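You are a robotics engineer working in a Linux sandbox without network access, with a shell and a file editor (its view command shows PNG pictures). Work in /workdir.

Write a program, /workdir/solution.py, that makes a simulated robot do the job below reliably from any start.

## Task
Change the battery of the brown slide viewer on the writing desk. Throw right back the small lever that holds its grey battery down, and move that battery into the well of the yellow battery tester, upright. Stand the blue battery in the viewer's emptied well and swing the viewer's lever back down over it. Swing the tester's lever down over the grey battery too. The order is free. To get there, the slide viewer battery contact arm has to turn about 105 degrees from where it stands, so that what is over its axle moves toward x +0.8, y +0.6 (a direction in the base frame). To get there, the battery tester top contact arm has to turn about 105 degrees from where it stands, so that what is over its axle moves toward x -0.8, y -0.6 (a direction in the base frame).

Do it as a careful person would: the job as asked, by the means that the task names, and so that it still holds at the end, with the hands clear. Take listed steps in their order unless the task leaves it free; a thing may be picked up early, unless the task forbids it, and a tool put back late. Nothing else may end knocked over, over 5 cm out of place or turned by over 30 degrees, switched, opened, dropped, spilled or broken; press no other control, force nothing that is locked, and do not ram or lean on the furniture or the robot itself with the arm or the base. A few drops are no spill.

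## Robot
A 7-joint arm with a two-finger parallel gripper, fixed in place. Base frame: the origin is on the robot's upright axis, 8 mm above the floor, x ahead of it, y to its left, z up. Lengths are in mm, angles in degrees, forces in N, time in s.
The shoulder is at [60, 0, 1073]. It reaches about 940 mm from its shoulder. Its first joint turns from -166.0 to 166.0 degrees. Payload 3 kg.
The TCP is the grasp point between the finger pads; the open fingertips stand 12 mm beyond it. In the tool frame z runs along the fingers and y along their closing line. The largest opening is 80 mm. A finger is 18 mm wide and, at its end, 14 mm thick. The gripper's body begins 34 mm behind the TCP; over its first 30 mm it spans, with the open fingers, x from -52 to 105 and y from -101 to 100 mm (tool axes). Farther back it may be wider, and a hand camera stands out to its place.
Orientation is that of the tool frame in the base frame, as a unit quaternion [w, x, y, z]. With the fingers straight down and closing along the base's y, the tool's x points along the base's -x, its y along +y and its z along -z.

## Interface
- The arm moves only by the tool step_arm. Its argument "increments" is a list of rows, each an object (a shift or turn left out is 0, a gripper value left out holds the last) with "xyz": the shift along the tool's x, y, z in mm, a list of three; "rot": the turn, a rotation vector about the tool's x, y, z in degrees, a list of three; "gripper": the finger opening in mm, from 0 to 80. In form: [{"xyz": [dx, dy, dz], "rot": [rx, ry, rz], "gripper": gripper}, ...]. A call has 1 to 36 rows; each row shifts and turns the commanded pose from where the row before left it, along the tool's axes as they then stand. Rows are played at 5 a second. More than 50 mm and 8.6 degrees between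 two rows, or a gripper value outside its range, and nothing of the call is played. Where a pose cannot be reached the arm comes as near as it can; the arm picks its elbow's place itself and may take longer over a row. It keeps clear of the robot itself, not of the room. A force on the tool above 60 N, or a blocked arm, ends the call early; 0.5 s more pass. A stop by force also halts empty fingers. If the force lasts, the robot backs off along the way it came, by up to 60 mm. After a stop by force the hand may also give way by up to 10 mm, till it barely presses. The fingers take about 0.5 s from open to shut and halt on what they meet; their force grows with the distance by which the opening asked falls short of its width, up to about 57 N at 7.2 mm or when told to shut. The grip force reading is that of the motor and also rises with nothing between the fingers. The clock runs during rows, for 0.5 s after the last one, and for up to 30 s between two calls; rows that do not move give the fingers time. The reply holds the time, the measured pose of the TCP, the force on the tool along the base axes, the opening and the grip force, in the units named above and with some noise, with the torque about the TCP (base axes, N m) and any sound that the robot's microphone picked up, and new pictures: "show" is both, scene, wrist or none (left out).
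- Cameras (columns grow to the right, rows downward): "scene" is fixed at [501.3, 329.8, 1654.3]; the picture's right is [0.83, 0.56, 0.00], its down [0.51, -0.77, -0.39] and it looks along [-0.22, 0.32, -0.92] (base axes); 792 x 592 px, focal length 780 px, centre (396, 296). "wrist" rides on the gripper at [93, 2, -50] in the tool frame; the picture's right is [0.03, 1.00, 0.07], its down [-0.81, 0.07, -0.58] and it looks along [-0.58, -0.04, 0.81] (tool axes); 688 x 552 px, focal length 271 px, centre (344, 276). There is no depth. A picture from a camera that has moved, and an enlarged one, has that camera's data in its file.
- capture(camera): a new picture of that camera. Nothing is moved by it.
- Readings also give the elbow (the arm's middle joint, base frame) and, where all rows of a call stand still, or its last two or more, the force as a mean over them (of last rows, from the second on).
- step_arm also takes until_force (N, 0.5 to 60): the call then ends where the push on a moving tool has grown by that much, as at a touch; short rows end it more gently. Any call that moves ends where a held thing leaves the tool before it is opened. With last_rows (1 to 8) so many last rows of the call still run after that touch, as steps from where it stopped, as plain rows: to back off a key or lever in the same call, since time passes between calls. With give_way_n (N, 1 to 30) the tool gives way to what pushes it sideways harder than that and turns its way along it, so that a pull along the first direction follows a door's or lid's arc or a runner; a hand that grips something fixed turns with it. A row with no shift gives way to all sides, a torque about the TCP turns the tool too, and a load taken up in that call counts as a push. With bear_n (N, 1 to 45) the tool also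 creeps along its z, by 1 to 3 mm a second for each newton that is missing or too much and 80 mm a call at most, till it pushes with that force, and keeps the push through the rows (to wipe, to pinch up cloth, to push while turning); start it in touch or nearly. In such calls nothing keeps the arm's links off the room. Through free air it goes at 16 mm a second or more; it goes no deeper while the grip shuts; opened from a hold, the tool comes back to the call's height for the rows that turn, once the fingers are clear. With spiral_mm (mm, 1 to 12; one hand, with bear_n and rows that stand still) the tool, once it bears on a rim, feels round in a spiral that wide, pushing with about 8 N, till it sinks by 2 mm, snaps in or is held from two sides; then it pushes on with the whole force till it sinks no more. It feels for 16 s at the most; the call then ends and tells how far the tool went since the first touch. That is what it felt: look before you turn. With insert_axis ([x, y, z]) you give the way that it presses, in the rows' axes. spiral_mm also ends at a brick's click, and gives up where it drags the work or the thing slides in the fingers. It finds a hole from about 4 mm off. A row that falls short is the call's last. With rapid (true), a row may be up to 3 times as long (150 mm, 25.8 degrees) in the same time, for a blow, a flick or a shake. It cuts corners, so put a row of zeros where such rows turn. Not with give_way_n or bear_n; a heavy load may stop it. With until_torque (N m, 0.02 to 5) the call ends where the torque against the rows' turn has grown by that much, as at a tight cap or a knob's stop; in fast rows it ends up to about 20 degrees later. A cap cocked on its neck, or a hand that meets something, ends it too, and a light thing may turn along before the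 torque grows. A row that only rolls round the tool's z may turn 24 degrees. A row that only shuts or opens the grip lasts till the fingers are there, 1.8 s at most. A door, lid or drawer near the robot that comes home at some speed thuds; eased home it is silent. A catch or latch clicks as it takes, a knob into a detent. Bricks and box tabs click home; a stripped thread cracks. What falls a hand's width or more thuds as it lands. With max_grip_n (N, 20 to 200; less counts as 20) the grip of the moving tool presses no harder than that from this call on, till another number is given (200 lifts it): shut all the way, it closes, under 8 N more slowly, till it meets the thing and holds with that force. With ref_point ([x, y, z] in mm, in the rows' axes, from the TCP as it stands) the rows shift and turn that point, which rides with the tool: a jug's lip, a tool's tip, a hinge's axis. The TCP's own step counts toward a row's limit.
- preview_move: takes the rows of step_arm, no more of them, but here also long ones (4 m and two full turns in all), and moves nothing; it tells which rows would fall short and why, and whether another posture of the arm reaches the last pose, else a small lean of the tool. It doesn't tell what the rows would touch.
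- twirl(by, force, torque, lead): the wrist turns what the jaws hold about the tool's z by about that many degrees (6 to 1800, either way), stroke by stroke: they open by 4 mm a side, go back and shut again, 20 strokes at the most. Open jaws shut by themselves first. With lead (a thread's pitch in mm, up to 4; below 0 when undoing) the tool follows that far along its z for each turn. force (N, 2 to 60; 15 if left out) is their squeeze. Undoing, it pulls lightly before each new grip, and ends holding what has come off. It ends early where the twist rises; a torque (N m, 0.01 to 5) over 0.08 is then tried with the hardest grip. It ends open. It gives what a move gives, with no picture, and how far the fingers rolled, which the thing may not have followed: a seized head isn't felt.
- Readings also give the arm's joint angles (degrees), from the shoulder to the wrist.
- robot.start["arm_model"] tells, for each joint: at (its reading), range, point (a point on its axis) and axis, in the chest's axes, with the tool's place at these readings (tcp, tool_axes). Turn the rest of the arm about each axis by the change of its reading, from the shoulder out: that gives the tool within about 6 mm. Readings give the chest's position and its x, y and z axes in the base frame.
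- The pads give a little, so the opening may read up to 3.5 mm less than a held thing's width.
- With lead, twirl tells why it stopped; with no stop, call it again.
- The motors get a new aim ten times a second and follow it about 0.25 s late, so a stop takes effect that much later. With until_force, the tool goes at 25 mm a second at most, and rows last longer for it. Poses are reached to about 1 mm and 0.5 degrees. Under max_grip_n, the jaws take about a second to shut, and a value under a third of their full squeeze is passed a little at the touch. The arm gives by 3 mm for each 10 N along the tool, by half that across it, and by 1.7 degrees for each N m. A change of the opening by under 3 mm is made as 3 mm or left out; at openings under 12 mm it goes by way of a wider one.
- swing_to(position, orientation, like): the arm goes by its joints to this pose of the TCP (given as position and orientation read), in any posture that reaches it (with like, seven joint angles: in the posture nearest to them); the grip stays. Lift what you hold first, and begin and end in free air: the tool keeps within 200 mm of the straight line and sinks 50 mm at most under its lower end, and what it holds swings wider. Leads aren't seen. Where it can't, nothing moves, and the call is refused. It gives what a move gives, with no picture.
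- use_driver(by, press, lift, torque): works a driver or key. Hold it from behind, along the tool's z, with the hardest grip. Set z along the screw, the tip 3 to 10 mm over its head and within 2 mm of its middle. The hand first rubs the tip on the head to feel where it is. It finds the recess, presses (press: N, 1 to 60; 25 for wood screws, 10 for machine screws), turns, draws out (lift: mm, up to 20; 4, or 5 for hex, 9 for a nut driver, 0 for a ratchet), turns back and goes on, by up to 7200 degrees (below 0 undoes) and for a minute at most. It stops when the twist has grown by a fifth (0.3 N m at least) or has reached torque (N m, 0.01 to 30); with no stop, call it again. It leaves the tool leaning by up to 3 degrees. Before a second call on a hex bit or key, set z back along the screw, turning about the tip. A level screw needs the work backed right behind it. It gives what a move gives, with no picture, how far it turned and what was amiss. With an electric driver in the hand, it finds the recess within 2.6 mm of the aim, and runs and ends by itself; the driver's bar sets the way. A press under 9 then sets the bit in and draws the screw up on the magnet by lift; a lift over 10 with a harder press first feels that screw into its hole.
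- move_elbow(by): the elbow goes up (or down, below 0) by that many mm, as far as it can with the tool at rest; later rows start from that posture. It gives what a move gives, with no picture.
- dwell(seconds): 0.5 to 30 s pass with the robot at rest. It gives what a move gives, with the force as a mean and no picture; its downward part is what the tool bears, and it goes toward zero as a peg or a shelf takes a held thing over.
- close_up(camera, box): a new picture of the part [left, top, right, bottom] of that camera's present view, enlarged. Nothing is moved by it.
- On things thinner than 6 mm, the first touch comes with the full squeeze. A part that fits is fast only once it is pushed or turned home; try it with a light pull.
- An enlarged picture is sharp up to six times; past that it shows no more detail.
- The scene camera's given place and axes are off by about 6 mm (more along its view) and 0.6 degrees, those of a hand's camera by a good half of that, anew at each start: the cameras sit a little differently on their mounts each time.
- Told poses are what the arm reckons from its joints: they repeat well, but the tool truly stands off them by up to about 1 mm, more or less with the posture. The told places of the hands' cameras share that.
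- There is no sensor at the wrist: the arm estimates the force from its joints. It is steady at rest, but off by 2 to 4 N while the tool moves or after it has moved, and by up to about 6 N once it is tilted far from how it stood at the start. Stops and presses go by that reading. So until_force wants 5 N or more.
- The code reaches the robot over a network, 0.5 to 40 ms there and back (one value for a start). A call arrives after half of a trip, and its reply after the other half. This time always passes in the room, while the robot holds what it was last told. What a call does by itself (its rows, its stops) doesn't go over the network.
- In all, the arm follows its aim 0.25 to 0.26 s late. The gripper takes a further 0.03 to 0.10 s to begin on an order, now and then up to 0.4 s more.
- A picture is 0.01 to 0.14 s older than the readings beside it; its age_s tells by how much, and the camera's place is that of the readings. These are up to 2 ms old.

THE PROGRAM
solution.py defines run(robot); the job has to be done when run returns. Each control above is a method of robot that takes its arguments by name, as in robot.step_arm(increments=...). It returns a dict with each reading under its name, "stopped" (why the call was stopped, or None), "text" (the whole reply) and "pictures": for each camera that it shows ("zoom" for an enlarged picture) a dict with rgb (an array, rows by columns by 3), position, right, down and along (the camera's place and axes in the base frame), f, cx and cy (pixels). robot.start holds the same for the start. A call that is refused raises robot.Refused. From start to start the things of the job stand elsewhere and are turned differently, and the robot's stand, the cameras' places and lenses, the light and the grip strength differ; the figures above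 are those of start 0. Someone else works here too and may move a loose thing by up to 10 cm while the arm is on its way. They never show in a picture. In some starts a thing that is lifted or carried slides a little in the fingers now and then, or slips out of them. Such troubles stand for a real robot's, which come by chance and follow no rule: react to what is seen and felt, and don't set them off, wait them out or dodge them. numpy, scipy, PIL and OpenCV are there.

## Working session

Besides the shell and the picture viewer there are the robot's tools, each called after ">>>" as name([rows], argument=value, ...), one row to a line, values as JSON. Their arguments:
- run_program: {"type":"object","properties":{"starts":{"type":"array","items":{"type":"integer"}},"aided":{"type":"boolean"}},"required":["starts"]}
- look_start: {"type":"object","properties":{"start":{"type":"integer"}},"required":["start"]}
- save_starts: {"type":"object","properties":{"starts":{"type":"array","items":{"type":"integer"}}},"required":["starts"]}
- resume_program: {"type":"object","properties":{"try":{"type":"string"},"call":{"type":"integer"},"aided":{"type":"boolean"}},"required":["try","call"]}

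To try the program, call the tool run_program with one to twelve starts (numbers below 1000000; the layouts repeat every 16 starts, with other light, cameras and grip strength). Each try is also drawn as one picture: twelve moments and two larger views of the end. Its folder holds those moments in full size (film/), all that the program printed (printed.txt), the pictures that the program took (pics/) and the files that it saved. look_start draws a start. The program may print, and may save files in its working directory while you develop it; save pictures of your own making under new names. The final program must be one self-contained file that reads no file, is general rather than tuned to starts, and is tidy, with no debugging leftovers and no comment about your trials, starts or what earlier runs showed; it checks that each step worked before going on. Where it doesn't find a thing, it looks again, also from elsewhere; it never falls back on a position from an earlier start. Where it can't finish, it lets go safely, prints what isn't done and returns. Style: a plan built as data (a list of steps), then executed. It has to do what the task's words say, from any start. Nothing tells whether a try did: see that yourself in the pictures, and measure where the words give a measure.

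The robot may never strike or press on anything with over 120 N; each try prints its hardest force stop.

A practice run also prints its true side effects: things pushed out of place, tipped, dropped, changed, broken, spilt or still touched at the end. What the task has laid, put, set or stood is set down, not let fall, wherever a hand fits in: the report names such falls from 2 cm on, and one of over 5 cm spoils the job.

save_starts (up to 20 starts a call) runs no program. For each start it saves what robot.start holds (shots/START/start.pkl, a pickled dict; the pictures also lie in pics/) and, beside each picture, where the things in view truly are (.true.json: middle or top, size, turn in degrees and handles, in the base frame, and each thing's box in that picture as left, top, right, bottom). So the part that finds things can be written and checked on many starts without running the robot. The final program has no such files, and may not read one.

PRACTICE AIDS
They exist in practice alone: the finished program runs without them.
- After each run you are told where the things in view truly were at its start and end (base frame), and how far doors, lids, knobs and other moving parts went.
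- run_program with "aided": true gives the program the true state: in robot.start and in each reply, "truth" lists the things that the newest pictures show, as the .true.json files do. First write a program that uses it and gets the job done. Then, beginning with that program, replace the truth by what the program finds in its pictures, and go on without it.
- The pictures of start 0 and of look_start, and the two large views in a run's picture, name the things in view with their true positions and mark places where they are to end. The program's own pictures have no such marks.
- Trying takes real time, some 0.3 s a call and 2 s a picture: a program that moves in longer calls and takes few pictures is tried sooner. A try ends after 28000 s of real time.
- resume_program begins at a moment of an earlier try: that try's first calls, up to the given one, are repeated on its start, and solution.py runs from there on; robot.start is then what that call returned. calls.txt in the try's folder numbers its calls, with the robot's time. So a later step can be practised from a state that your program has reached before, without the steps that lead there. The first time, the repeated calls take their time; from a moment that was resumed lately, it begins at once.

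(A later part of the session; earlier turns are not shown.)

```bash
cd /workdir && ls && ls dev src && cat src/a_head.py src/b_models.py src/c_vision.py
```

```text
cache
dev
mont.py
pics
runs
shots
solution.py
src
src_010
src_013
start0
t.txt
v.txt
view
dev:
b1.py
ba.py
ba2.py
base.py
build.sh
c1.py
cache.py
cache2.py
cl.py
d1.py
d2.py
e1.py
e2.py
e3.py
e4.py
e5.py
e6.py
ed.py
f2.py
fing.py
h1.py
h2.py
lc.py
lw.py
m1.py
m2.py
off.py
p1.py
pl.py
pl2.py
pl3.py
replay.py
s2.py
s3.py
shape.py
show.py
sol_011.py
sum.py
trace.py
trace_013.py
v1.py
w1.py
w2.py
w3.py
w4.py
wide.py

src:
a_head.py
b_models.py
c_vision.py
d_robot.py
e_things.py
f_place.py
g_levers.py
h_batteries.py
i_plan.py
"""Change the slide viewer's battery and put the old one into the battery tester.

Things are measured by fitting the outlines of simple shape models to pictures
of the hand camera. Both devices are light and their levers stiff, so a lever is
gripped by its sides and the hand turns with it, a short stroke at a time.
Lengths are in mm and angles in degrees.
"""
import contextlib
import functools
import itertools
from collections import namedtuple

import cv2
import numpy as np
from scipy.ndimage import distance_transform_edt, gaussian_filter1d
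from scipy.spatial.transform import Rotation

X, Y, Z = np.eye(3)
STAR = np.array([X, Y, Z, -X, -Y, -Z])

SHUT, BACK = 2.0, 110.0     # a lever's angle on a battery, and thrown right back
LEVER_PLAY = 3.5            # how near to those it has to be seen
TOUCH, GUARD = 6, 12        # N: at setting down, and at meeting something unexpected
ATTEMPTS = 6                # at each step of the plan


class Failure(Exception):
    """A step did not work."""


# ---------------------------------------------------------------- geometry

def norm(v):
    return np.linalg.norm(v, axis=-1)


def unit(v):
    v = np.asarray(v, float)
    return v / np.maximum(norm(v), 1e-9)[..., None]


def turn(rotvec):
    return Rotation.from_rotvec(rotvec, degrees=True).as_matrix()


def rotvec_of(matrix):
    return Rotation.from_matrix(matrix).as_rotvec(degrees=True)


def turn_onto(start, end):
    return Rotation.align_vectors([unit(end)], [unit(start)])[0].as_matrix()


def heading(yaw):
    return np.array([np.cos(np.radians(yaw)), np.sin(np.radians(yaw)), 0.0])


def yaw_of(v):
    return float(np.degrees(np.arctan2(v[1], v[0])))


def wrap(angle):
    return (angle + 180) % 360 - 180


def at_height(point, z):
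    return np.array([point[0], point[1], z])


def tool_axes(yaw, pitch):
    """Fingers down, then swung by pitch toward yaw, the way the camera looks."""
    return turn(Z * yaw) @ turn(Y * (180 - pitch))


class Pose(namedtuple("Pose", "p R")):
    """A position and the axes there."""

    def raised(self, by):
        return Pose(self.p + by * Z, self.R)

    def inverse(self):
        return Pose(-self.p @ self.R, self.R.T)

    def carry(self, other):
        """The other pose, given in this one's frame."""
        return Pose(self.p + self.R @ other.p, self.R @ other.R)

    def offset(self, other):
        """The distance and the angle to the other pose."""
        return np.array([norm(other.p - self.p), norm(rotvec_of(self.R.T @ other.R))])


class Block:
    """A box with rounded edges, and the colour cue that sets it off."""

    def __init__(self, lo, hi, radius=0.0, cue=None, spacing=5.0):
        self.lo, self.hi = np.add(lo, radius), np.subtract(hi, radius)
        self.radius, self.cue = radius, cue
        self.edges = []
        for i, a, b in itertools.product(range(3), (-1, 1), (-1, 1)):
            first, second = a * np.eye(3)[i - 1], b * np.eye(3)[i - 2]
            half = (self.hi - self.lo) / 2
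            count = int(round(2 * half[i] / spacing))
            for n in range(count):
                along = np.eye(3)[i] * 0.9 * ((2 * n + 1) / count - 1)
                self.edges.append((self.lo + half * (1 + first + second + along), first, second))
        corners = list(itertools.product(*zip(self.lo, self.hi)))
        self.points = np.array([e[0] for e in self.edges] + corners)


class Solid:
    """A block as it stands in the room."""

    def __init__(self, block, origin, axes, scale=1.0):
        self.block, self.origin, self.axes, self.scale = block, origin, axes, scale
        self.radius = block.radius * scale

    def local(self, points):
        return (points - self.origin) @ self.axes / self.scale

    def points(self):
        return self.origin + self.scale * self.block.points @ self.axes.T

    def distance(self, points):
        q = self.local(points)
        out = np.maximum(self.block.lo - q, q - self.block.hi)
        return (norm(np.maximum(out, 0)) + np.minimum(out.max(-1), 0)) * self.scale - self.radius

    def hides(self, eye, points):
        start = self.local(eye)
        way = self.local(points) - start + 1e-9
        margin = 0.7 * self.block.radius
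        ends = np.array([(self.block.lo - margin - start) / way,
                         (self.block.hi + margin - start) / way])
        enter, leave = ends.min(0).max(-1), ends.max(0).min(-1)
        return (enter > 0) & (enter < leave) & (enter < 1 - 1.5 / norm(way))


def gap(some, others):
    """The least distance between two groups of solids."""
    least = np.inf
    for group, rest in ((some, others), (others, some)):
        points = np.vstack([s.points for s in group])
        radii = np.concatenate([np.full(len(s.block.points), s.radius) for s in group])
        least = min(least, *((s.distance(points) - radii).min() for s in rest))
    return least


# ------------------------------------------------------------ shape models

# How a part differs from what lies around it, in the cues (red, yellow, light).
RED, YELLOW, PALE, LIGHT, DARK, ANY = X, Y, -Y, Z, -Z, np.zeros(3)

Mark = namedtuple("Mark", "link point along faces radius cue")


class Model:
    """Marks on the edges of a shape, on rigid links that a state vector places."""

    def __init__(self, blocks=(), marks=()):
        self.blocks = list(blocks)
        marks = list(marks) + [
            Mark(link, point, np.cross(second, first), (first, second), block.radius, block.cue)
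            for link, block in self.blocks if block.cue is not None
            for point, first, second in block.edges]
        self.links, self.points, self.along, self.faces, self.radii, self.cues = (
            np.array(column) for column in zip(*marks))

    def frames(self, state):
        """The links' origins and axes, and the scale."""
        raise NotImplementedError

    def place(self, state):
        origins, axes, scale = self.frames(state)
        axes = np.array(axes)[self.links]
        points = np.array(origins)[self.links] + scale * np.einsum("nij,nj->ni", axes, self.points)
        return (points, np.einsum("nij,nj->ni", axes, self.along),
                np.einsum("nij,nfj->nfi", axes, self.faces), scale * self.radii)

    def solids(self, state):
        origins, axes, scale = self.frames(state)
        return [Solid(block, origins[link], axes[link], scale) for link, block in self.blocks]


class DeviceModel(Model):
    """A device with a well and a lever. State: x, y, z, yaw, scale, lever angle.

    The origin is the middle of the well's floor, and x points to the lever's axle.
    """

    def __init__(self, body, lever, axle, floor):
        super().__init__([(0, b) for b in body] + [(1, b) for b in lever])
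        self.axle, self.floor = np.array(axle), floor

    def frames(self, state):
        axes = turn(Z * state[3])
        axle = state[:3] + state[4] * axes @ self.axle
        return (state[:3], axle), (axes, axes @ turn(Y * state[5])), state[4]

    def on_lever(self, state, radius):
        (_, axle), (_, axes), scale = self.frames(state)
        return axle - scale * radius * axes[:, 0]


class BatteryModel(Model):
    """An AA cell. State: the middle of its foot, the direction to its plus end, scale."""

    RADIUS, BAND, SHOULDER, LENGTH = 7.05, 37.6, 48.6, 50.3

    def __init__(self, cue):
        marks = []
        for yaw, z in itertools.product(range(0, 360, 90), np.linspace(3, 45, 15)):
            marks.append(Mark(0, z * Z, -Z, (heading(yaw), heading(yaw + 90)), self.RADIUS,
                              cue if z < self.BAND else ANY))
        for out in map(heading, range(0, 360, 15)):
            rim, along = (self.RADIUS - 0.8) * out, np.cross(Z, out)
            marks += [Mark(0, rim + 0.8 * Z, -along, (out, -Z), 0.8, ANY),
                      Mark(0, rim + (self.SHOULDER - 0.8) * Z, along, (out, Z), 0.8, ANY),
                      Mark(0, self.RADIUS * out + self.BAND * Z, -along, (out, ANY), 0.0, LIGHT)]
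        super().__init__([(0, Block((-7, -7, 0), (7, 7, self.LENGTH), 6.5))], marks)

    def frames(self, state):
        axis = unit(state[3:6])
        side = unit(np.cross(axis, (0.5, -0.7, -0.5)))
        return (state[:3],), (np.column_stack([side, np.cross(axis, side), axis]),), state[6]


class FingerModel(Model):
    """The fingers as the hand camera shows them. State: shift, turn about the camera."""

    def __init__(self, edges, tool, eye, opening):
        self.tool, self.eye = tool, eye
        marks = []
        for (start, end, outward, cue), side in itertools.product(edges, (1, -1)):
            mirror = np.array([1, side, 1])
            start, end = (mirror * (np.array(p) + Y * opening / 2) for p in (start, end))
            sight = start - (eye - tool.p) @ tool.R
            along = unit(end - start)
            along *= np.sign(np.cross(along, sight) @ (mirror * outward))
            marks += [Mark(0, start + t * (end - start), along, (-sight, sight), 0.0, cue)
                      for t in np.linspace(0.15, 0.85, 7)]
        super().__init__(marks=marks)

    def frames(self, state):
        skew = turn(state[3:])
        origin = self.eye + state[:3] + skew @ (self.tool.p - self.eye)
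        return (origin,), (skew @ self.tool.R,), 1.0


FINGER = (Block((-9.5, 0, -5), (9.5, 14.5, 12), 0.5), Block((-10.5, 7, -36), (10.5, 28, -5), 0.5))
PALM = Block((-21, -101, -70), (21, 101, -34), 1, spacing=10)
WRIST = (Block((-53, -16, -75), (-20, 16, -44), 1),
         Block((-32, -104, -105), (32, 104, -60), 8, spacing=25),
         Block((-55, -55, -250), (55, 55, -100), 25, spacing=25),
         Block((20, -16, -90), (85, 16, -60), 2, spacing=12))
CAMERA_CASE = Block((-16, -16, -32), (16, 16, 1), 1)

# Edges of one finger's dark pad: start, end, outward direction and cue.
PAD_EDGES = (((8.7, 9.7, -5.6), (8.7, 9.7, 8.5), Y, DARK),
             ((8.7, 1.0, 10.2), (8.7, 9.7, 10.2), Z, ANY),
             ((8.7, 9.7, 10.2), (8.7, 13.4, 10.2), Z, LIGHT),
             ((8.7, 8.25, -5.6), (-8.7, 8.25, -5.6), Y, DARK),
             ((-8.7, 0.0, -5.3), (-8.7, 8.25, -5.3), -X, ANY))
WHITE_SHANKS = np.array([(8, side * (55 + n), -15 - 3 * n) for side in (1, -1) for n in range(4)])

LEVER = (Block((-45.5, -7.8, -3.1), (3.0, 7.8, 3.1), 2.1, RED),
         Block((-26.8, -7.1, -3.8), (-12.6, 7.1, -3.1), 0.0, YELLOW, 4))     # contact plate
POST = Block((16.6, -5.8, 0.0), (23.2, 5.8, 50.6), 0.7, DARK, 6)

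VIEWER = DeviceModel(
    (POST,
     Block((-12.5, -12.5, 0.0), (12.5, 12.5, 17.7), 0.7, ANY, 4),            # well
     Block((-91.8, 20.2, 34.6), (-71.8, 60.0, 39.3), 1.2, LIGHT, 8),         # button
     Block((-124.0, -24.8, -74.8), (-21.5, 104.8, 35.0), 13.0, ANY, 20),     # housing
     Block((-24.0, -25.0, -74.8), (19.0, 105.0, 0.0), 6.0, None, 20),        # ledge
     Block((-8.0, 28.0, 0.0), (10.0, 92.0, 24.0), 1.0, None, 15)),           # slide slot
    LEVER, axle=(20.1, 0.0, 53.6), floor=74.8)

TESTER = DeviceModel(
    (POST,
     Block((-13.1, -13.1, 0.0), (13.1, 13.1, 17.7), 0.7, DARK, 4),           # well
     Block((-74.7, -15.9, 0.0), (-56.6, 15.9, 3.9), 1.0, PALE, 10),          # button
     Block((-44.9, -27.6, 0.3), (-24.5, 27.6, 0.3), 0.0, PALE, 7),           # display
     Block((-85.0, -39.1, -27.9), (19.0, 39.1, 0.0), 8.3, YELLOW, 12)),      # housing
    LEVER, axle=(20.1, 0.0, 53.6), floor=27.9)

# ------------------------------------------------------------------ vision

class View:
    """A picture with its camera, its colour cues and the solids that block it."""

    def __init__(self, picture, eye, axes, white=1.0):
        self.rgb, self.eye, self.axes, self.blockers = picture["rgb"], eye, axes, []
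        self.f = picture["f"]
        self.centre = np.array([picture["cx"], picture["cy"]]) - 0.5
        self.size = np.array(self.rgb.shape[1::-1])
        r, g, b = np.moveaxis((self.rgb / white).astype(np.float32), 2, 0)
        self.cues = np.dstack([(r - g) / (r + g + 20), (g - b) / (g + b + 20),
                               1.5 * np.sqrt((r + g + b) / 765)])

    def project(self, points):
        q = (points - self.eye) @ self.axes
        return self.centre + self.f * q[..., :2] / np.maximum(q[..., 2:], 1.0)

    def rays(self, pixels):
        q = (np.asarray(pixels) - self.centre) / self.f
        return unit(q @ self.axes[:, :2].T + self.axes[:, 2])

    def on_level(self, pixels, z):
        rays = self.rays(pixels)
        return self.eye + rays * (z - self.eye[2]) / np.minimum(rays[..., 2:], -0.05)

    def inside(self, pixels):
        return ((pixels > 1) & (pixels < self.size - 2)).all(-1)

    def shows(self, points):
        hidden = [solid.hides(self.eye, points) for solid in self.blockers]
        return self.inside(self.project(points)) & ~np.any(hidden, 0)

    def pixel_size(self, points):
        """The length that a pixel covers near these points."""
        return max(float(np.median((points - self.eye) @ self.axes[:, 2])), 20.0) / self.f

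    def cues_at(self, points):
        pixels = self.project(points)
        return sample(self.cues, pixels) * self.inside(pixels)[..., None]


def sample(image, pixels):
    flat = pixels.reshape(len(pixels), -1, 2).astype(np.float32)
    values = cv2.remap(image, flat, None, cv2.INTER_LINEAR, borderMode=cv2.BORDER_REPLICATE)
    return values.reshape(pixels.shape[:-1] + image.shape[2:])


Outline = namedtuple("Outline", "index side points along outward")
Match = namedtuple("Match", "view index side rays pixel expected")


def outline(model, state, view, blockers=()):
    """The points of the model's outline that this view should show."""
    points, along, faces, radius = model.place(state)
    sight = points - view.eye
    facing = (faces * sight[:, None]).sum(2) < 0
    side = np.where(facing[:, 0], 1.0, -1.0)
    outward = unit(np.cross(along, sight)) * side[:, None]
    points = points + outward * radius[:, None]
    index = np.flatnonzero((facing[:, 0] != facing[:, 1]) & view.inside(view.project(points)))
    for solid in model.solids(state) + view.blockers + list(blockers):
        index = index[~solid.hides(view.eye, points[index] + 0.2 * outward[index])]
    return Outline(index, side[index], points[index], along[index], outward[index])


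def match(model, state, view, window, blockers=()):
    """For each point of the outline, the best edge within the window across it."""
    line = outline(model, state, view, blockers)
    if len(line.index) == 0:
        return Match(view, line.index, line.side, np.zeros((0, 3)), 1.0, line.index)
    pixel = view.pixel_size(line.points)
    window = max(window, 2 * pixel)
    step = max(pixel / 2, window / 25)
    across = np.arange(-window - 8 * step, window + 8.5 * step, step)
    strip = (line.points[:, None, None] + across[:, None, None] * line.outward[:, None, None]
             + np.linspace(-0.8, 0.8, 5)[:, None] * line.along[:, None, None])
    profile = sample(view.cues, view.project(strip)).mean(2)
    drop = -6.25 * gaussian_filter1d(profile, 2.5, axis=1, order=1)
    cue = model.cues[line.index]
    strength = np.where(cue.any(1)[:, None], (drop * cue[:, None]).sum(2), norm(drop))
    before, here, after = strength[:, :-2], strength[:, 1:-1], strength[:, 2:]
    offsets = across[1:-1]
    peaks = (here > before) & (here >= after) & (here > 0.04) & (abs(offsets) <= window)
    best = np.argmax(peaks * np.sqrt(abs(here)) * np.exp(-0.7 * (offsets / window) ** 2), 1)
    pick = np.arange(len(best)), best
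    bend = np.minimum(before[pick] - 2 * here[pick] + after[pick], -1e-9)
    offset = offsets[best] + step * (before[pick] - after[pick]) / (2 * bend)
    found = peaks[pick]
    rays = unit(line.points + offset[:, None] * line.outward - view.eye)
    return Match(view, line.index[found], line.side[found], rays[found], pixel, line.index)


def misfit(model, state, matches):
    """How far each matched edge lies outside the model's outline."""
    points, along, _, radius = model.place(state)
    errors = []
    for m in matches:
        sight = points[m.index] - m.view.eye
        outward = unit(np.cross(along[m.index], sight)) * m.side[:, None]
        errors.append((outward * m.rays).sum(1) * norm(sight) - radius[m.index])
    return np.concatenate(errors)


Fit = namedtuple("Fit", "state quality")


def fit(model, guess, spread, views, windows, blockers=(), seed=0):
    """Refine a guess whose spread is given for each entry, or as rows of likely changes.

    The fit's quality is the share of the outline that was found.
    """
    guess, spread = np.array(guess, float), np.array(spread, float)
    basis = np.diag(spread)[spread > 0] if spread.ndim == 1 else spread
    shift = np.random.default_rng(seed).normal(size=len(basis)) * bool(seed)
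    for window in windows:
        matches = [match(model, guess + shift @ basis, v, window, blockers) for v in views]
        noise = np.concatenate([np.full(len(m.index), 0.12 + 0.4 * m.pixel) for m in matches])
        if len(noise) < 8:
            return Fit(guess, 0.0)
        for tolerance in (window / 2, window / 4, window / 8, window / 8):
            state = guess + shift @ basis
            error = misfit(model, state, matches)
            slope = np.array([misfit(model, state + 0.01 * b, matches) - error for b in basis]) * 100
            weight = (2 * noise) ** -2 / (1 + (error / np.maximum(noise, tolerance)) ** 2) ** 2
            shift -= np.linalg.solve((slope * weight) @ slope.T + np.eye(len(basis)),
                                     (slope * weight) @ error + shift)
    state = guess + shift @ basis
    agreement = np.exp(-0.5 * (misfit(model, state, matches) / (1.5 * noise)) ** 2).sum()
    return Fit(state, agreement / max(sum(len(m.expected) for m in matches), 20))


def best_fit(fits):
    return max(fits, key=lambda f: f.quality, default=Fit(None, 0.0))


def refit(model, guess, spreads, views, blockers):
    """Fit from several starting points; a wider spread counts only if it is clearly better."""
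    best = Fit(guess, -1.0)
    for spread in spreads:
        tries = (fit(model, guess, spread, views, windows, blockers, seed)
                 for seed in range(5) for windows in ((2, 1, 0.6), (7, 4, 2, 1, 0.6)))
        found = best_fit(tries)
        if found.quality > best.quality + 0.08:
            best = found
        if best.quality > 0.75:
            break
    return best


def is_red(cues):
    return cues[..., 0] > 0.33


def is_blue(cues):
    return (cues[..., 0] < 0) & (cues[..., 1] < -0.07)


def is_grey(cues):
    return (norm(cues[..., :2]) < 0.09) & (cues[..., 2] > 0.55)


def spots(views, test):
    """The middles of the places whose colour passes the test in both views."""
    first, second = views
    pixels = np.argwhere(test(cv2.medianBlur(first.cues, 3)))[:, ::-1]
    if len(pixels) == 0:
        return []
    rays = first.rays(pixels[::1 + len(pixels) // 4000])
    points = first.eye + rays[:, None] * np.arange(120, 720, 4)[:, None]
    points = points[test(second.cues_at(points))]
    middles = []
    while len(points):
        middle = points[0]
        for _ in range(5):
            near = norm(points - middle) < 32
            middle = points[near].mean(0)
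        if near.sum() >= 10:
            middles.append(middle)
        points = points[~near]
    return middles


def relief(views, middle, half=220, cell=1.5, levels=64):
    """The surface around this point of the desk, from two views side by side.

    Returns a grid of points, and which of them could be measured.
    """
    first, second = views
    base = second.eye - first.eye
    along, across = unit(at_height(base, 0)), unit(np.cross(Z, base))
    wide = half + levels * cell
    grid = (middle + np.arange(-wide, wide, cell)[:, None] * along
            + np.arange(-half, half, cell)[:, None, None] * across)
    matcher = cv2.StereoSGBM_create(-levels, 2 * levels, 5, P1=400, P2=2400, disp12MaxDiff=1,
                                    uniquenessRatio=10, speckleWindowSize=40, speckleRange=2,
                                    mode=cv2.STEREO_SGBM_MODE_HH)
    shift = matcher.compute(*(sample(view.rgb, view.project(grid)) for view in views)) / 16 * cell
    points = grid + (first.eye - grid) * (shift / np.maximum(shift + norm(base), 1))[..., None]
    seen = first.shows(grid) & second.shows(grid)
    return points, (shift > -levels * cell) & (distance_transform_edt(seen) > 5)
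```

```bash
cd /workdir && cat src/d_robot.py src/e_things.py src/f_place.py
```

```text
# ------------------------------------------------------------------- robot

class Arm:
    """Moves the tool through poses of the base frame."""

    REACH = 702     # of the wrist from the shoulder, with the elbow still bent

    def __init__(self, robot):
        self.robot = robot
        joints = robot.start["arm_model"]
        self.shoulder = np.add(robot.start["chest position"], joints["point"][0])
        self.middle_twist = -np.mean(joints["range"][-1])
        self.read(robot.start)
        self.aim = self.home = self.pose

    def read(self, reply):
        axes = Rotation.from_quat(np.roll(reply["orientation"], -1)).as_matrix()
        self.pose = Pose(np.array(reply["position"]), axes)
        self.opening = reply["grip_width"]
        return reply.get("stopped")

    def bearing(self, point):
        return yaw_of(point - self.shoulder)

    def twist(self, pose):
        """How far the last joint stands from the middle of its range."""
        return wrap(yaw_of(pose.R[:, 1]) - 90 - self.bearing(pose.p) - self.middle_twist)

    def reaches(self, pose):
        wrist = (pose.p - self.shoulder) @ pose.R - 207 * Z
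        stretch = np.hypot(norm(wrist[:2]) - 88, wrist[2])
        return 260 < stretch < self.REACH and abs(self.twist(pose)) < 162

    def follow(self, poses, step=40, opening=None, **options):
        """Go through the poses by step a row. Returns why the arm stopped early, or None."""
        rows, at, stopped = [], self.aim, None
        for pose in poses:
            count = int(max(1, *np.ceil(at.offset(pose) / (step, 8))))
            shift, swing = (pose.p - at.p) / count, rotvec_of(at.R.T @ pose.R) / count
            for _ in range(count):
                rows.append({"xyz": (shift @ at.R).tolist(), "rot": swing.tolist()})
                at = Pose(at.p + shift, at.R @ turn(swing))
        if opening is not None:
            rows[0]["gripper"] = opening
        while rows and not stopped:
            stopped = self.read(self.robot.step_arm(increments=rows[:36], **options))
            rows = rows[36:]
        trust = 1.0 if stopped or (at.offset(self.pose) > (2.5, 1.1)).any() else 0.3
        self.aim = Pose(at.p + trust * (self.pose.p - at.p),
                        at.R @ turn(trust * rotvec_of(at.R.T @ self.pose.R)))
        return stopped

    def go(self, *poses, within=25.0, **options):
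        """Go through the poses and make sure of arriving."""
        for path in (poses, poses[-1:], poses[-1:]):
            stopped = self.follow(path, **options)
            if stopped:
                raise Failure(f"the arm stopped: {stopped}")
            if self.pose.offset(poses[-1]).max() < within:
                return
        if self.pose.offset(poses[-1]).max() > within + 1.5:
            raise Failure("the arm falls short of its aim")

    def grip(self, opening):
        if self.read(self.robot.step_arm(increments=[{"gripper": opening}], max_grip_n=60)):
            self.aim = self.pose

    def rest(self):
        self.read(self.robot.dwell(seconds=0.5))


def finger_solids(pose, opening):
    return [Solid(block, pose.p + pose.R[:, 1] * side * opening / 2, pose.R * (1, side, 1))
            for block in FINGER for side in (1, -1)]


def place_of(picture):
    return Pose(np.array(picture["position"]),
                np.column_stack([picture["right"], picture["down"], picture["along"]]))


class Camera:
    """The hand camera. Its told place and its colours are corrected by how it shows the fingers."""

    def __init__(self, robot, arm):
        self.robot, self.arm = robot, arm
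        picture = robot.capture(camera="wrist")["pictures"]["wrist"]
        self.correction, self.white = Pose(np.zeros(3), np.eye(3)), np.ones(3)
        self.mount = arm.pose.inverse().carry(place_of(picture))
        self.field = View(picture, *self.mount)

    def look(self, points=None, border=15):
        """A picture: all that the camera sees, or the part with these points enlarged."""
        self.arm.rest()
        tool, size = self.arm.pose, self.field.size
        share = 1.0
        if points is not None:
            pixels = np.clip(self.field.project((points - tool.p) @ tool.R), 0, size)
            lo, hi = pixels.min(0) - border, pixels.max(0) + border
            share = max(*(hi - lo) / size, 0.18)
        if share < 0.9:
            corner = np.clip((lo + hi - share * size) / 2, 0, (1 - share) * size)
            box = [int(v) for v in (*corner, *(corner + share * size))]
            reply = self.robot.close_up(camera="wrist", box=box)
        else:
            reply = self.robot.capture(camera="wrist")
        picture, = reply["pictures"].values()
        return View(picture, *place_of(picture).carry(self.correction), self.white)

    def fit_fingers(self, opening, spread, windows, nudges):
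        self.arm.grip(opening)
        tool = self.arm.pose
        views = [self.look(tool.p[None] + side * (opening / 2 + 8) * tool.R[:, 1], border=65)
                 for side in (1, -1)]
        tool, told = self.arm.pose, Pose(views[1].eye, views[1].axes)
        model = FingerModel(PAD_EDGES, tool, told.p, self.arm.opening)
        found = best_fit(fit(model, np.r_[told.R @ (a, b, 0), 0, 0, 0], spread, views, windows)
                         for a, b in itertools.product(nudges, nudges))
        if found.quality < 0.55:
            raise Failure("the fingers can't be made out in the picture")
        (origin,), (axes,), _ = model.frames(found.state)
        self.mount = Pose(origin, axes).inverse().carry(told)
        self.correction = self.correction.carry(told.inverse().carry(tool.carry(self.mount)))
        self.field.eye, self.field.axes = self.mount

    def calibrate(self):
        self.fit_fingers(34, (5, 5, 5, 0, 0, 0), (4, 2, 1), (0, -5, 5))
        self.fit_fingers(80, (3, 3, 3, 0.35, 0.35, 0.35), (2, 1, 0.5), (0, -1, 1))
        colours = sample(self.look().rgb, self.field.project(WHITE_SHANKS)) + 1.0
        white = np.where(colours.max(1) < 245, 1, 0.01) @ colours
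        self.white = white / white.mean()


# ------------------------------------------------------------------ things

class Thing:
    """Something on the desk, and the state of its model as last seen."""

    def __init__(self, name, model, colour):
        self.name, self.model, self.colour = name, model, colour
        self.state = None

    def solids(self):
        return [] if self.state is None else self.model.solids(self.state)

    def points(self):
        return self.model.place(self.state)[0]

    def at_rest(self, state):
        """The nearest state in which the thing can stay by itself."""
        return state


class Device(Thing):
    """The viewer or the tester."""

    SIZE, HEIGHTS = 80, (-250, 250)
    ROUGH = (8, 8, 8, 10, 0.06, 6)
    STEREO = ((3, 3, 3, 3, 0.02, 4),)
    SINGLE = ((2, 2, 0.5, 1.5, 0, 3), (5, 5, 1, 4, 0, 15))

    def __init__(self, name, model, angle):
        super().__init__(name, model, is_red)
        self.first_angle = angle

    well = property(lambda self: self.state[:3])
    yaw = property(lambda self: self.state[3])
    scale = property(lambda self: self.state[4])
    angle = property(lambda self: self.first_angle if self.state is None else self.state[5])
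    middle = property(lambda self: self.well + 30 * Z)

    def guesses(self, spot, scale):
        """States that put the lever's middle at this spot."""
        for yaw in range(0, 360, 8):
            state = np.array([0, 0, 0, yaw, scale, self.angle], float)
            state[:3] = spot - self.model.on_lever(state, 21)
            yield state

    def likeness(self, state, view):
        """How well the colours in the view suit the model's parts."""
        return 4 * (view.cues_at(self.model.place(state)[0]) * self.model.cues).sum(1).mean()

    def looks_right(self, state, views):
        tip = self.model.on_lever(state, 37)[None]
        return 0.8 < state[4] < 1.2 and any(view.cues_at(tip)[0, 0] > 0.2 for view in views)

    def lever_grip(self, angle, pitch):
        """The pose that holds the lever by its sides, near its end."""
        axes = tool_axes(self.yaw, pitch)
        return Pose(self.model.on_lever(np.r_[self.state[:5], angle], 36) - 3 * axes[:, 2], axes)


class Battery(Thing):
    SIZE, HEIGHTS = 25, (-15, 140)
    ROUGH = (6, 6, 6, 0.15, 0.15, 0.15, 0)
    STEREO = ((3, 3, 2, 0, 0, 0, 0), (4, 4, 4, 0.15, 0.15, 0.15, 0))
    SINGLE = ((2, 2, 0.5, 0, 0, 0, 0), (3, 3, 1, 0.1, 0.1, 0.1, 0))

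    def __init__(self, name, cue, colour, seat=None):
        super().__init__(name, BatteryModel(cue), colour)
        self.seat = seat

    foot = property(lambda self: self.state[:3])
    up = property(lambda self: unit(self.state[3:6]))
    scale = property(lambda self: self.state[6])
    top = property(lambda self: self.foot + self.up * self.scale * BatteryModel.LENGTH)
    middle = property(lambda self: (self.foot + self.top) / 2)

    def guesses(self, spot, scale):
        """States, standing or lying, that put the sleeve's middle at this spot."""
        for up in (Z, *map(heading, range(0, 360, 12))):
            yield np.r_[spot - 20 * scale * up, up, scale]

    def likeness(self, state, view):
        """Whether the sleeve has its colour, stands out by it, and ends in a lighter band."""
        up = unit(state[3:6])
        axes = state[6] * np.array([up, unit(np.cross(up, state[:3] - view.eye))])
        sleeve, band, beside = (
            view.cues_at(state[:3] + np.array(list(itertools.product(*patch))) @ axes)
            for patch in ((range(3, 25, 3), range(-5, 6, 2)), (range(39, 48, 2), range(-5, 6, 2)),
                          (range(3, 46, 6), (-13, 13))))
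        lighter = np.clip(np.median(band[:, 2]) - np.median(sleeve[:, 2]), -0.15, 0.15)
        return self.colour(sleeve).mean() - self.colour(beside).mean() / 2 + 3 * lighter

    def looks_right(self, state, views):
        return any(self.likeness(state, view) > 0.95 for view in views)

    def at_rest(self, state):
        leaning = unit(state[3:6])
        up = Z if leaning[2] > 0.8 else unit(at_height(leaning, 0))
        return np.r_[state[:3] + (leaning - up) * state[6] * BatteryModel.LENGTH / 2, up, state[6]]

    def carried(self, pose, state):
        """A state given in this pose's frame."""
        return np.r_[pose.p + pose.R @ state[:3], pose.R @ state[3:6], state[6]]

    def pinched(self, tool):
        """Its state in the tool's frame once the pads have closed on its sides or on its ends."""
        hold = self.carried(tool.inverse(), self.state)
        up = hold[3:6] * (Y if abs(hold[4]) > 0.9 else X + Z)
        hold = self.carried(Pose(np.zeros(3), turn_onto(hold[3:6], up)), hold)
        hold[1] = -hold[4] * norm(self.middle - self.foot)
        return hold

    def play(self, pivot, looseness):
        """The likely changes of its state in a grip at this point."""
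        shifts = np.diag([0.5 * looseness, 0.5 * looseness, 3, 0, 0, 0, 0])[:3]
        swings = [np.r_[np.cross(axis, self.foot - pivot), np.cross(axis, self.up), 0]
                  for axis in (X, Y, Z)]
        return np.vstack([shifts, 0.01 * looseness * np.array(swings)])

    def stands_in(self, device):
        off = self.foot - device.well
        return norm(off[:2]) < 6 and abs(off[2]) < 5 and self.up[2] > np.cos(np.radians(9))


# --------------------------------------------------------------- workplace

FOUND, SEEN = 0.55, 0.45    # fit qualities that identify a thing, and that confirm it
READY, LOOSE = 32, 20       # finger openings for taking hold, and for letting go in a well

# Where to look from, in turn: farther out, to the left, and the turn of the hand.
STATIONS = ((0, 0, 0), (-130, 170, 0), (-130, -170, 0), (-40, 190, -70), (-40, -190, 70),
            (-220, 0, 0), (0, 420, 0), (0, -420, 0), (100, 100, -90), (100, -100, 90),
            (-300, 500, 0), (-300, -500, 0))


class Workplace:
    """What is known of the desk, and how to look at it and move over it."""

    def __init__(self, robot):
        self.arm = Arm(robot)
        self.camera = Camera(robot, self.arm)
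        self.viewer = Device("slide viewer", VIEWER, SHUT)
        self.tester = Device("battery tester", TESTER, BACK)
        self.grey = Battery("grey battery", ANY, is_grey, seat=self.viewer)
        self.blue = Battery("blue battery", PALE, is_blue)
        self.things = self.viewer, self.tester, self.grey, self.blue
        self.held = self.hold = None    # the battery in the fingers, and its state in the tool frame
        self.overview = None
        self.clutter = np.zeros((0, 3))     # points on whatever else stands about

        # Until a device is measured: the middle of the scene camera's view, well below the hand.
        self.desk, self.scale = self.arm.home.p[2] - 330, 1.0
        scene = robot.start["pictures"]["scene"]
        view = View(scene, *place_of(scene))
        self.centre = view.on_level(view.centre, self.desk)

    def solids(self, *apart):
        return [s for thing in self.things if thing not in apart for s in thing.solids()]

    def hand(self, pose):
        """The solids of the hand without its fingers."""
        return [*(Solid(block, *pose) for block in (PALM, *WRIST)),
                Solid(CAMERA_CASE, *pose.carry(self.camera.mount))]

    def room(self, pose, opening, obstacles, finger_obstacles):
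        """What the hand has to spare at this pose, beyond a safety margin."""
        spare = []
        for parts, others, margin in ((self.hand(pose), obstacles, 3.5),
                                      (finger_solids(pose, opening), finger_obstacles, 0.5)):
            lowest = min(part.points[:, 2].min() - part.radius for part in parts)
            spare.append(min(gap(parts, others), lowest - self.desk) - margin)
        return min(spare)

    def crowded(self, pose, opening):
        """Whether the hand meets clutter on its way down to this pose."""
        return any((part.distance(self.clutter - by * Z) < 5).sum() > 10
                   for part in self.hand(pose) + finger_solids(pose, opening) for by in (0, 30))

    def aloft(self, pose):
        """The pose, raised until the hand and its load pass over the viewer's open lever."""
        lowest = min(pose.p[2] - (62 if self.held else 12), pose.carry(self.camera.mount).p[2] - 20)
        return pose.raised(max(self.desk + 180 * self.scale + 13 - lowest, 0))

    def rise(self):
        above = self.aloft(self.arm.aim)
        if above.p[2] > self.arm.aim.p[2] + 5:
            self.arm.go(above, step=25)

    def travel(self, pose, opening=None):
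        """Go over to above the pose."""
        self.rise()
        start, end = self.arm.aim, self.aloft(pose)
        path = [end]
        twists = self.arm.twist(start), self.arm.twist(end)
        if np.ptp(twists) > 100:
            halfway = (start.p + end.p) / 2
            yaw = self.arm.bearing(halfway) + self.arm.middle_twist + np.mean(twists)
            path.insert(0, Pose(halfway, tool_axes(yaw, 10)))
        self.arm.go(*path, step=30 if self.held else 45, opening=opening)

    def look(self, points=None):
        view = self.camera.look(points)
        view.blockers = finger_solids(self.arm.pose, self.arm.opening) + [Solid(PALM, *self.arm.pose)]
        if self.held:
            self.held.state = self.held.carried(self.arm.pose, self.hold)
        return view

    def stereo_poses(self, target, yaw, height):
        """Two poses side by side from which the camera looks at the target toward yaw."""
        axes = tool_axes(yaw, 0)
        eye = axes @ self.camera.mount.p
        for lean in (0.55, 0.7, 0.85, 0.4, 1.0, 0.25, 1.2):
            back = lean * (height + eye[2] - target[2]) * heading(yaw)
            poses = [Pose(at_height(target - back - eye + side * axes[:, 1], height), axes)
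                     for side in (-55, 55)]
            if all(map(self.arm.reaches, poses)):
                return sorted(poses, key=lambda pose: norm(pose.p - self.arm.pose.p))
        return []

    def photograph(self, poses, points=None):
        views = []
        for pose in poses:
            self.travel(pose, opening=None if self.held else 80)
            views.append(self.look(points))
            views[-1].blockers += self.held.solids() if self.held else []
        return views

    def inspect(self, thing):
        """Measure a thing where it was last seen. Returns the views, or None if it is gone."""
        def shown(poses):
            points, hidden = thing.points(), False
            for pose, solid in itertools.product(poses, self.solids(thing, self.held)):
                hidden |= solid.hides(pose.carry(self.camera.mount).p, points)
            return min(1 - np.mean(hidden), 0.7 if isinstance(thing, Device) else 1) if poses else -1

        front = thing.yaw if isinstance(thing, Device) else self.arm.bearing(thing.middle)
        height = self.aloft(Pose(thing.middle, tool_axes(front, 0))).p[2]
        poses = max((self.stereo_poses(thing.middle, front + by, height)
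                     for by in (0, -45, 45, -90, 90, 135, 180)), key=shown)
        if not poses:
            return None
        views = self.photograph(poses, thing.points())
        if (self.confirm(thing, thing.state, views)
                or self.confirm(thing, self.recognise(thing, views, thing.middle), views)):
            return views
        return None

    def confirm(self, thing, guess, views):
        """Whether close views bear the guess out. If so, the thing's state is noted."""
        if guess is None:
            return False
        blockers = self.solids(thing, self.held)
        found = refit(thing.model, thing.at_rest(guess), thing.STEREO, views, blockers)
        if found.quality < FOUND or not thing.looks_right(found.state, views):
            return False
        thing.state = found.state
        if isinstance(thing, Device):
            self.centre, self.scale = thing.middle, thing.scale
            self.desk = thing.well[2] - thing.scale * thing.model.floor
        return True

    def recognise(self, thing, views, near):
        """The state in which two views seem to show the thing, or None."""
        others = [t.middle for t in self.things
                  if type(t) is type(thing) and t is not thing and t.state is not None]
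        blockers = self.solids(thing, self.held)
        places = [spot for spot in spots(views, thing.colour)
                  if thing.HEIGHTS[0] < spot[2] - self.desk < thing.HEIGHTS[1]
                  and all(norm(spot - other) > thing.SIZE for other in others)]
        best, choice = -np.inf, None
        for spot in sorted(places, key=lambda spot: norm(spot - near))[:40]:
            guesses = sorted(thing.guesses(spot, self.scale),
                             key=lambda guess: -sum(thing.likeness(guess, view) for view in views))
            for guess in guesses[:8]:
                found = fit(thing.model, guess, thing.ROUGH, views, (10, 6, 3, 1.5), blockers)
                merit = found.quality - norm(spot - near) / 2000
                if found.quality > SEEN and merit > best and thing.looks_right(found.state, views):
                    best, choice = merit, found.state
            if best > 0.65:
                break
        return choice

    def overviews(self, near, fresh):
        """Pairs of wide views of the desk, from one station after the other."""
        if self.overview and not fresh:
            yield self.overview
        for out, left, by in STATIONS:
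            target = near + turn(Z * self.arm.bearing(near)) @ (out, left, 0)
            poses = self.stereo_poses(target, self.arm.bearing(target) + by, self.desk + 310)
            if poses:
                self.overview = self.photograph(poses)
                yield self.overview

    def find(self, thing):
        """Measure a thing, searching the desk if need be. Returns the close views of it."""
        last, known = thing.state, thing.state is not None
        views = known and self.inspect(thing)
        if views:
            return views
        near = thing.middle if known else self.centre
        near = at_height(near, min(near[2], self.desk + 50))
        try:
            for overview in self.overviews(near, fresh=known):
                state = self.recognise(thing, overview, near)
                if state is not None:
                    thing.state = state
                    views = self.inspect(thing)
                    if views:
                        last = thing.state
                        return views
                    thing.state = last
        finally:
            thing.state = last
        raise Failure(f"the {thing.name} is nowhere to be seen")

    def find_battery(self, battery):
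        """Measure a battery: in the well where it belongs, or else wherever it is."""
        if battery.seat:
            views = self.find(battery.seat)
            battery.state = np.r_[battery.seat.well, Z, battery.seat.scale]
            found = refit(battery.model, battery.state, battery.STEREO, views, battery.seat.solids())
            if found.quality > SEEN:
                battery.state = found.state
                return
            battery.seat = None
        self.find(battery)

    def chart(self, near):
        """Note the clutter around this point. Returns places where the desk is bare."""
        middle = at_height(near, self.desk)
        poses = self.stereo_poses(middle, self.arm.bearing(middle), self.desk + 280)
        if not poses:
            return np.zeros((0, 3))
        views = self.photograph(poses)
        points, measured = relief(views, middle)
        height = points[..., 2] - self.desk
        raised = points[measured & (height > 12)]
        self.clutter = raised[np.all([s.distance(raised) > 15 for s in self.solids()], 0)]
        flat, tint = measured & (abs(height) < 8), views[0].cues_at(points)[..., :2]
        if flat.any():
            flat &= norm(tint - np.median(tint[flat], 0)) < 0.08
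        bare = distance_transform_edt(cv2.medianBlur(flat.astype(np.uint8), 7)) > 24
        return points[::8, ::8][bare[::8, ::8]]

    def track(self, thing):
        """Measure a thing from where the hand is, unless it is hidden from there."""
        view, others = self.look(thing.points()), self.solids(thing)
        if len(outline(thing.model, thing.state, view, others).index) < 20:
            return
        found = refit(thing.model, thing.state, thing.SINGLE, [view], others)
        if found.quality < SEEN:
            raise Failure(f"the {thing.name} is not where it was")
        thing.state = found.state

    def track_hold(self):
        """Measure how the battery sits in the fingers: it may have slid down, or swung."""
        battery = self.held
        battery.state = battery.carried(self.arm.pose, self.hold)
        view = self.look(np.vstack([battery.middle + 35 * STAR, battery.foot - 20 * Z + 8 * STAR]))
        tool, others = self.arm.pose, self.solids(battery)
        if self.arm.opening < 7:
            raise Failure(f"the {battery.name} has left the fingers")

        def search(swings, slides, looseness, windows):
            moves = (Pose(tool.p - slide * Z, tool.R @ turn(Y * swing))
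                     for swing, slide in itertools.product(swings, slides))
            play = battery.play(tool.p, looseness)
            return best_fit(fit(battery.model, battery.carried(move, self.hold), play,
                                [view], windows, others) for move in moves)

        found = search([0], range(-6, 18, 2), 1, (2, 1, 0.6))
        if found.quality < 0.6:
            swung = search(range(-48, 49, 8), (0, 7), 6, (7, 4, 2, 1, 0.6))
            found = swung if swung.quality > found.quality + 0.15 else found
        if found.quality < SEEN:
            raise Failure(f"the {battery.name} can't be made out in the fingers")
        battery.state = found.state
        self.hold = battery.carried(tool.inverse(), battery.state)
```

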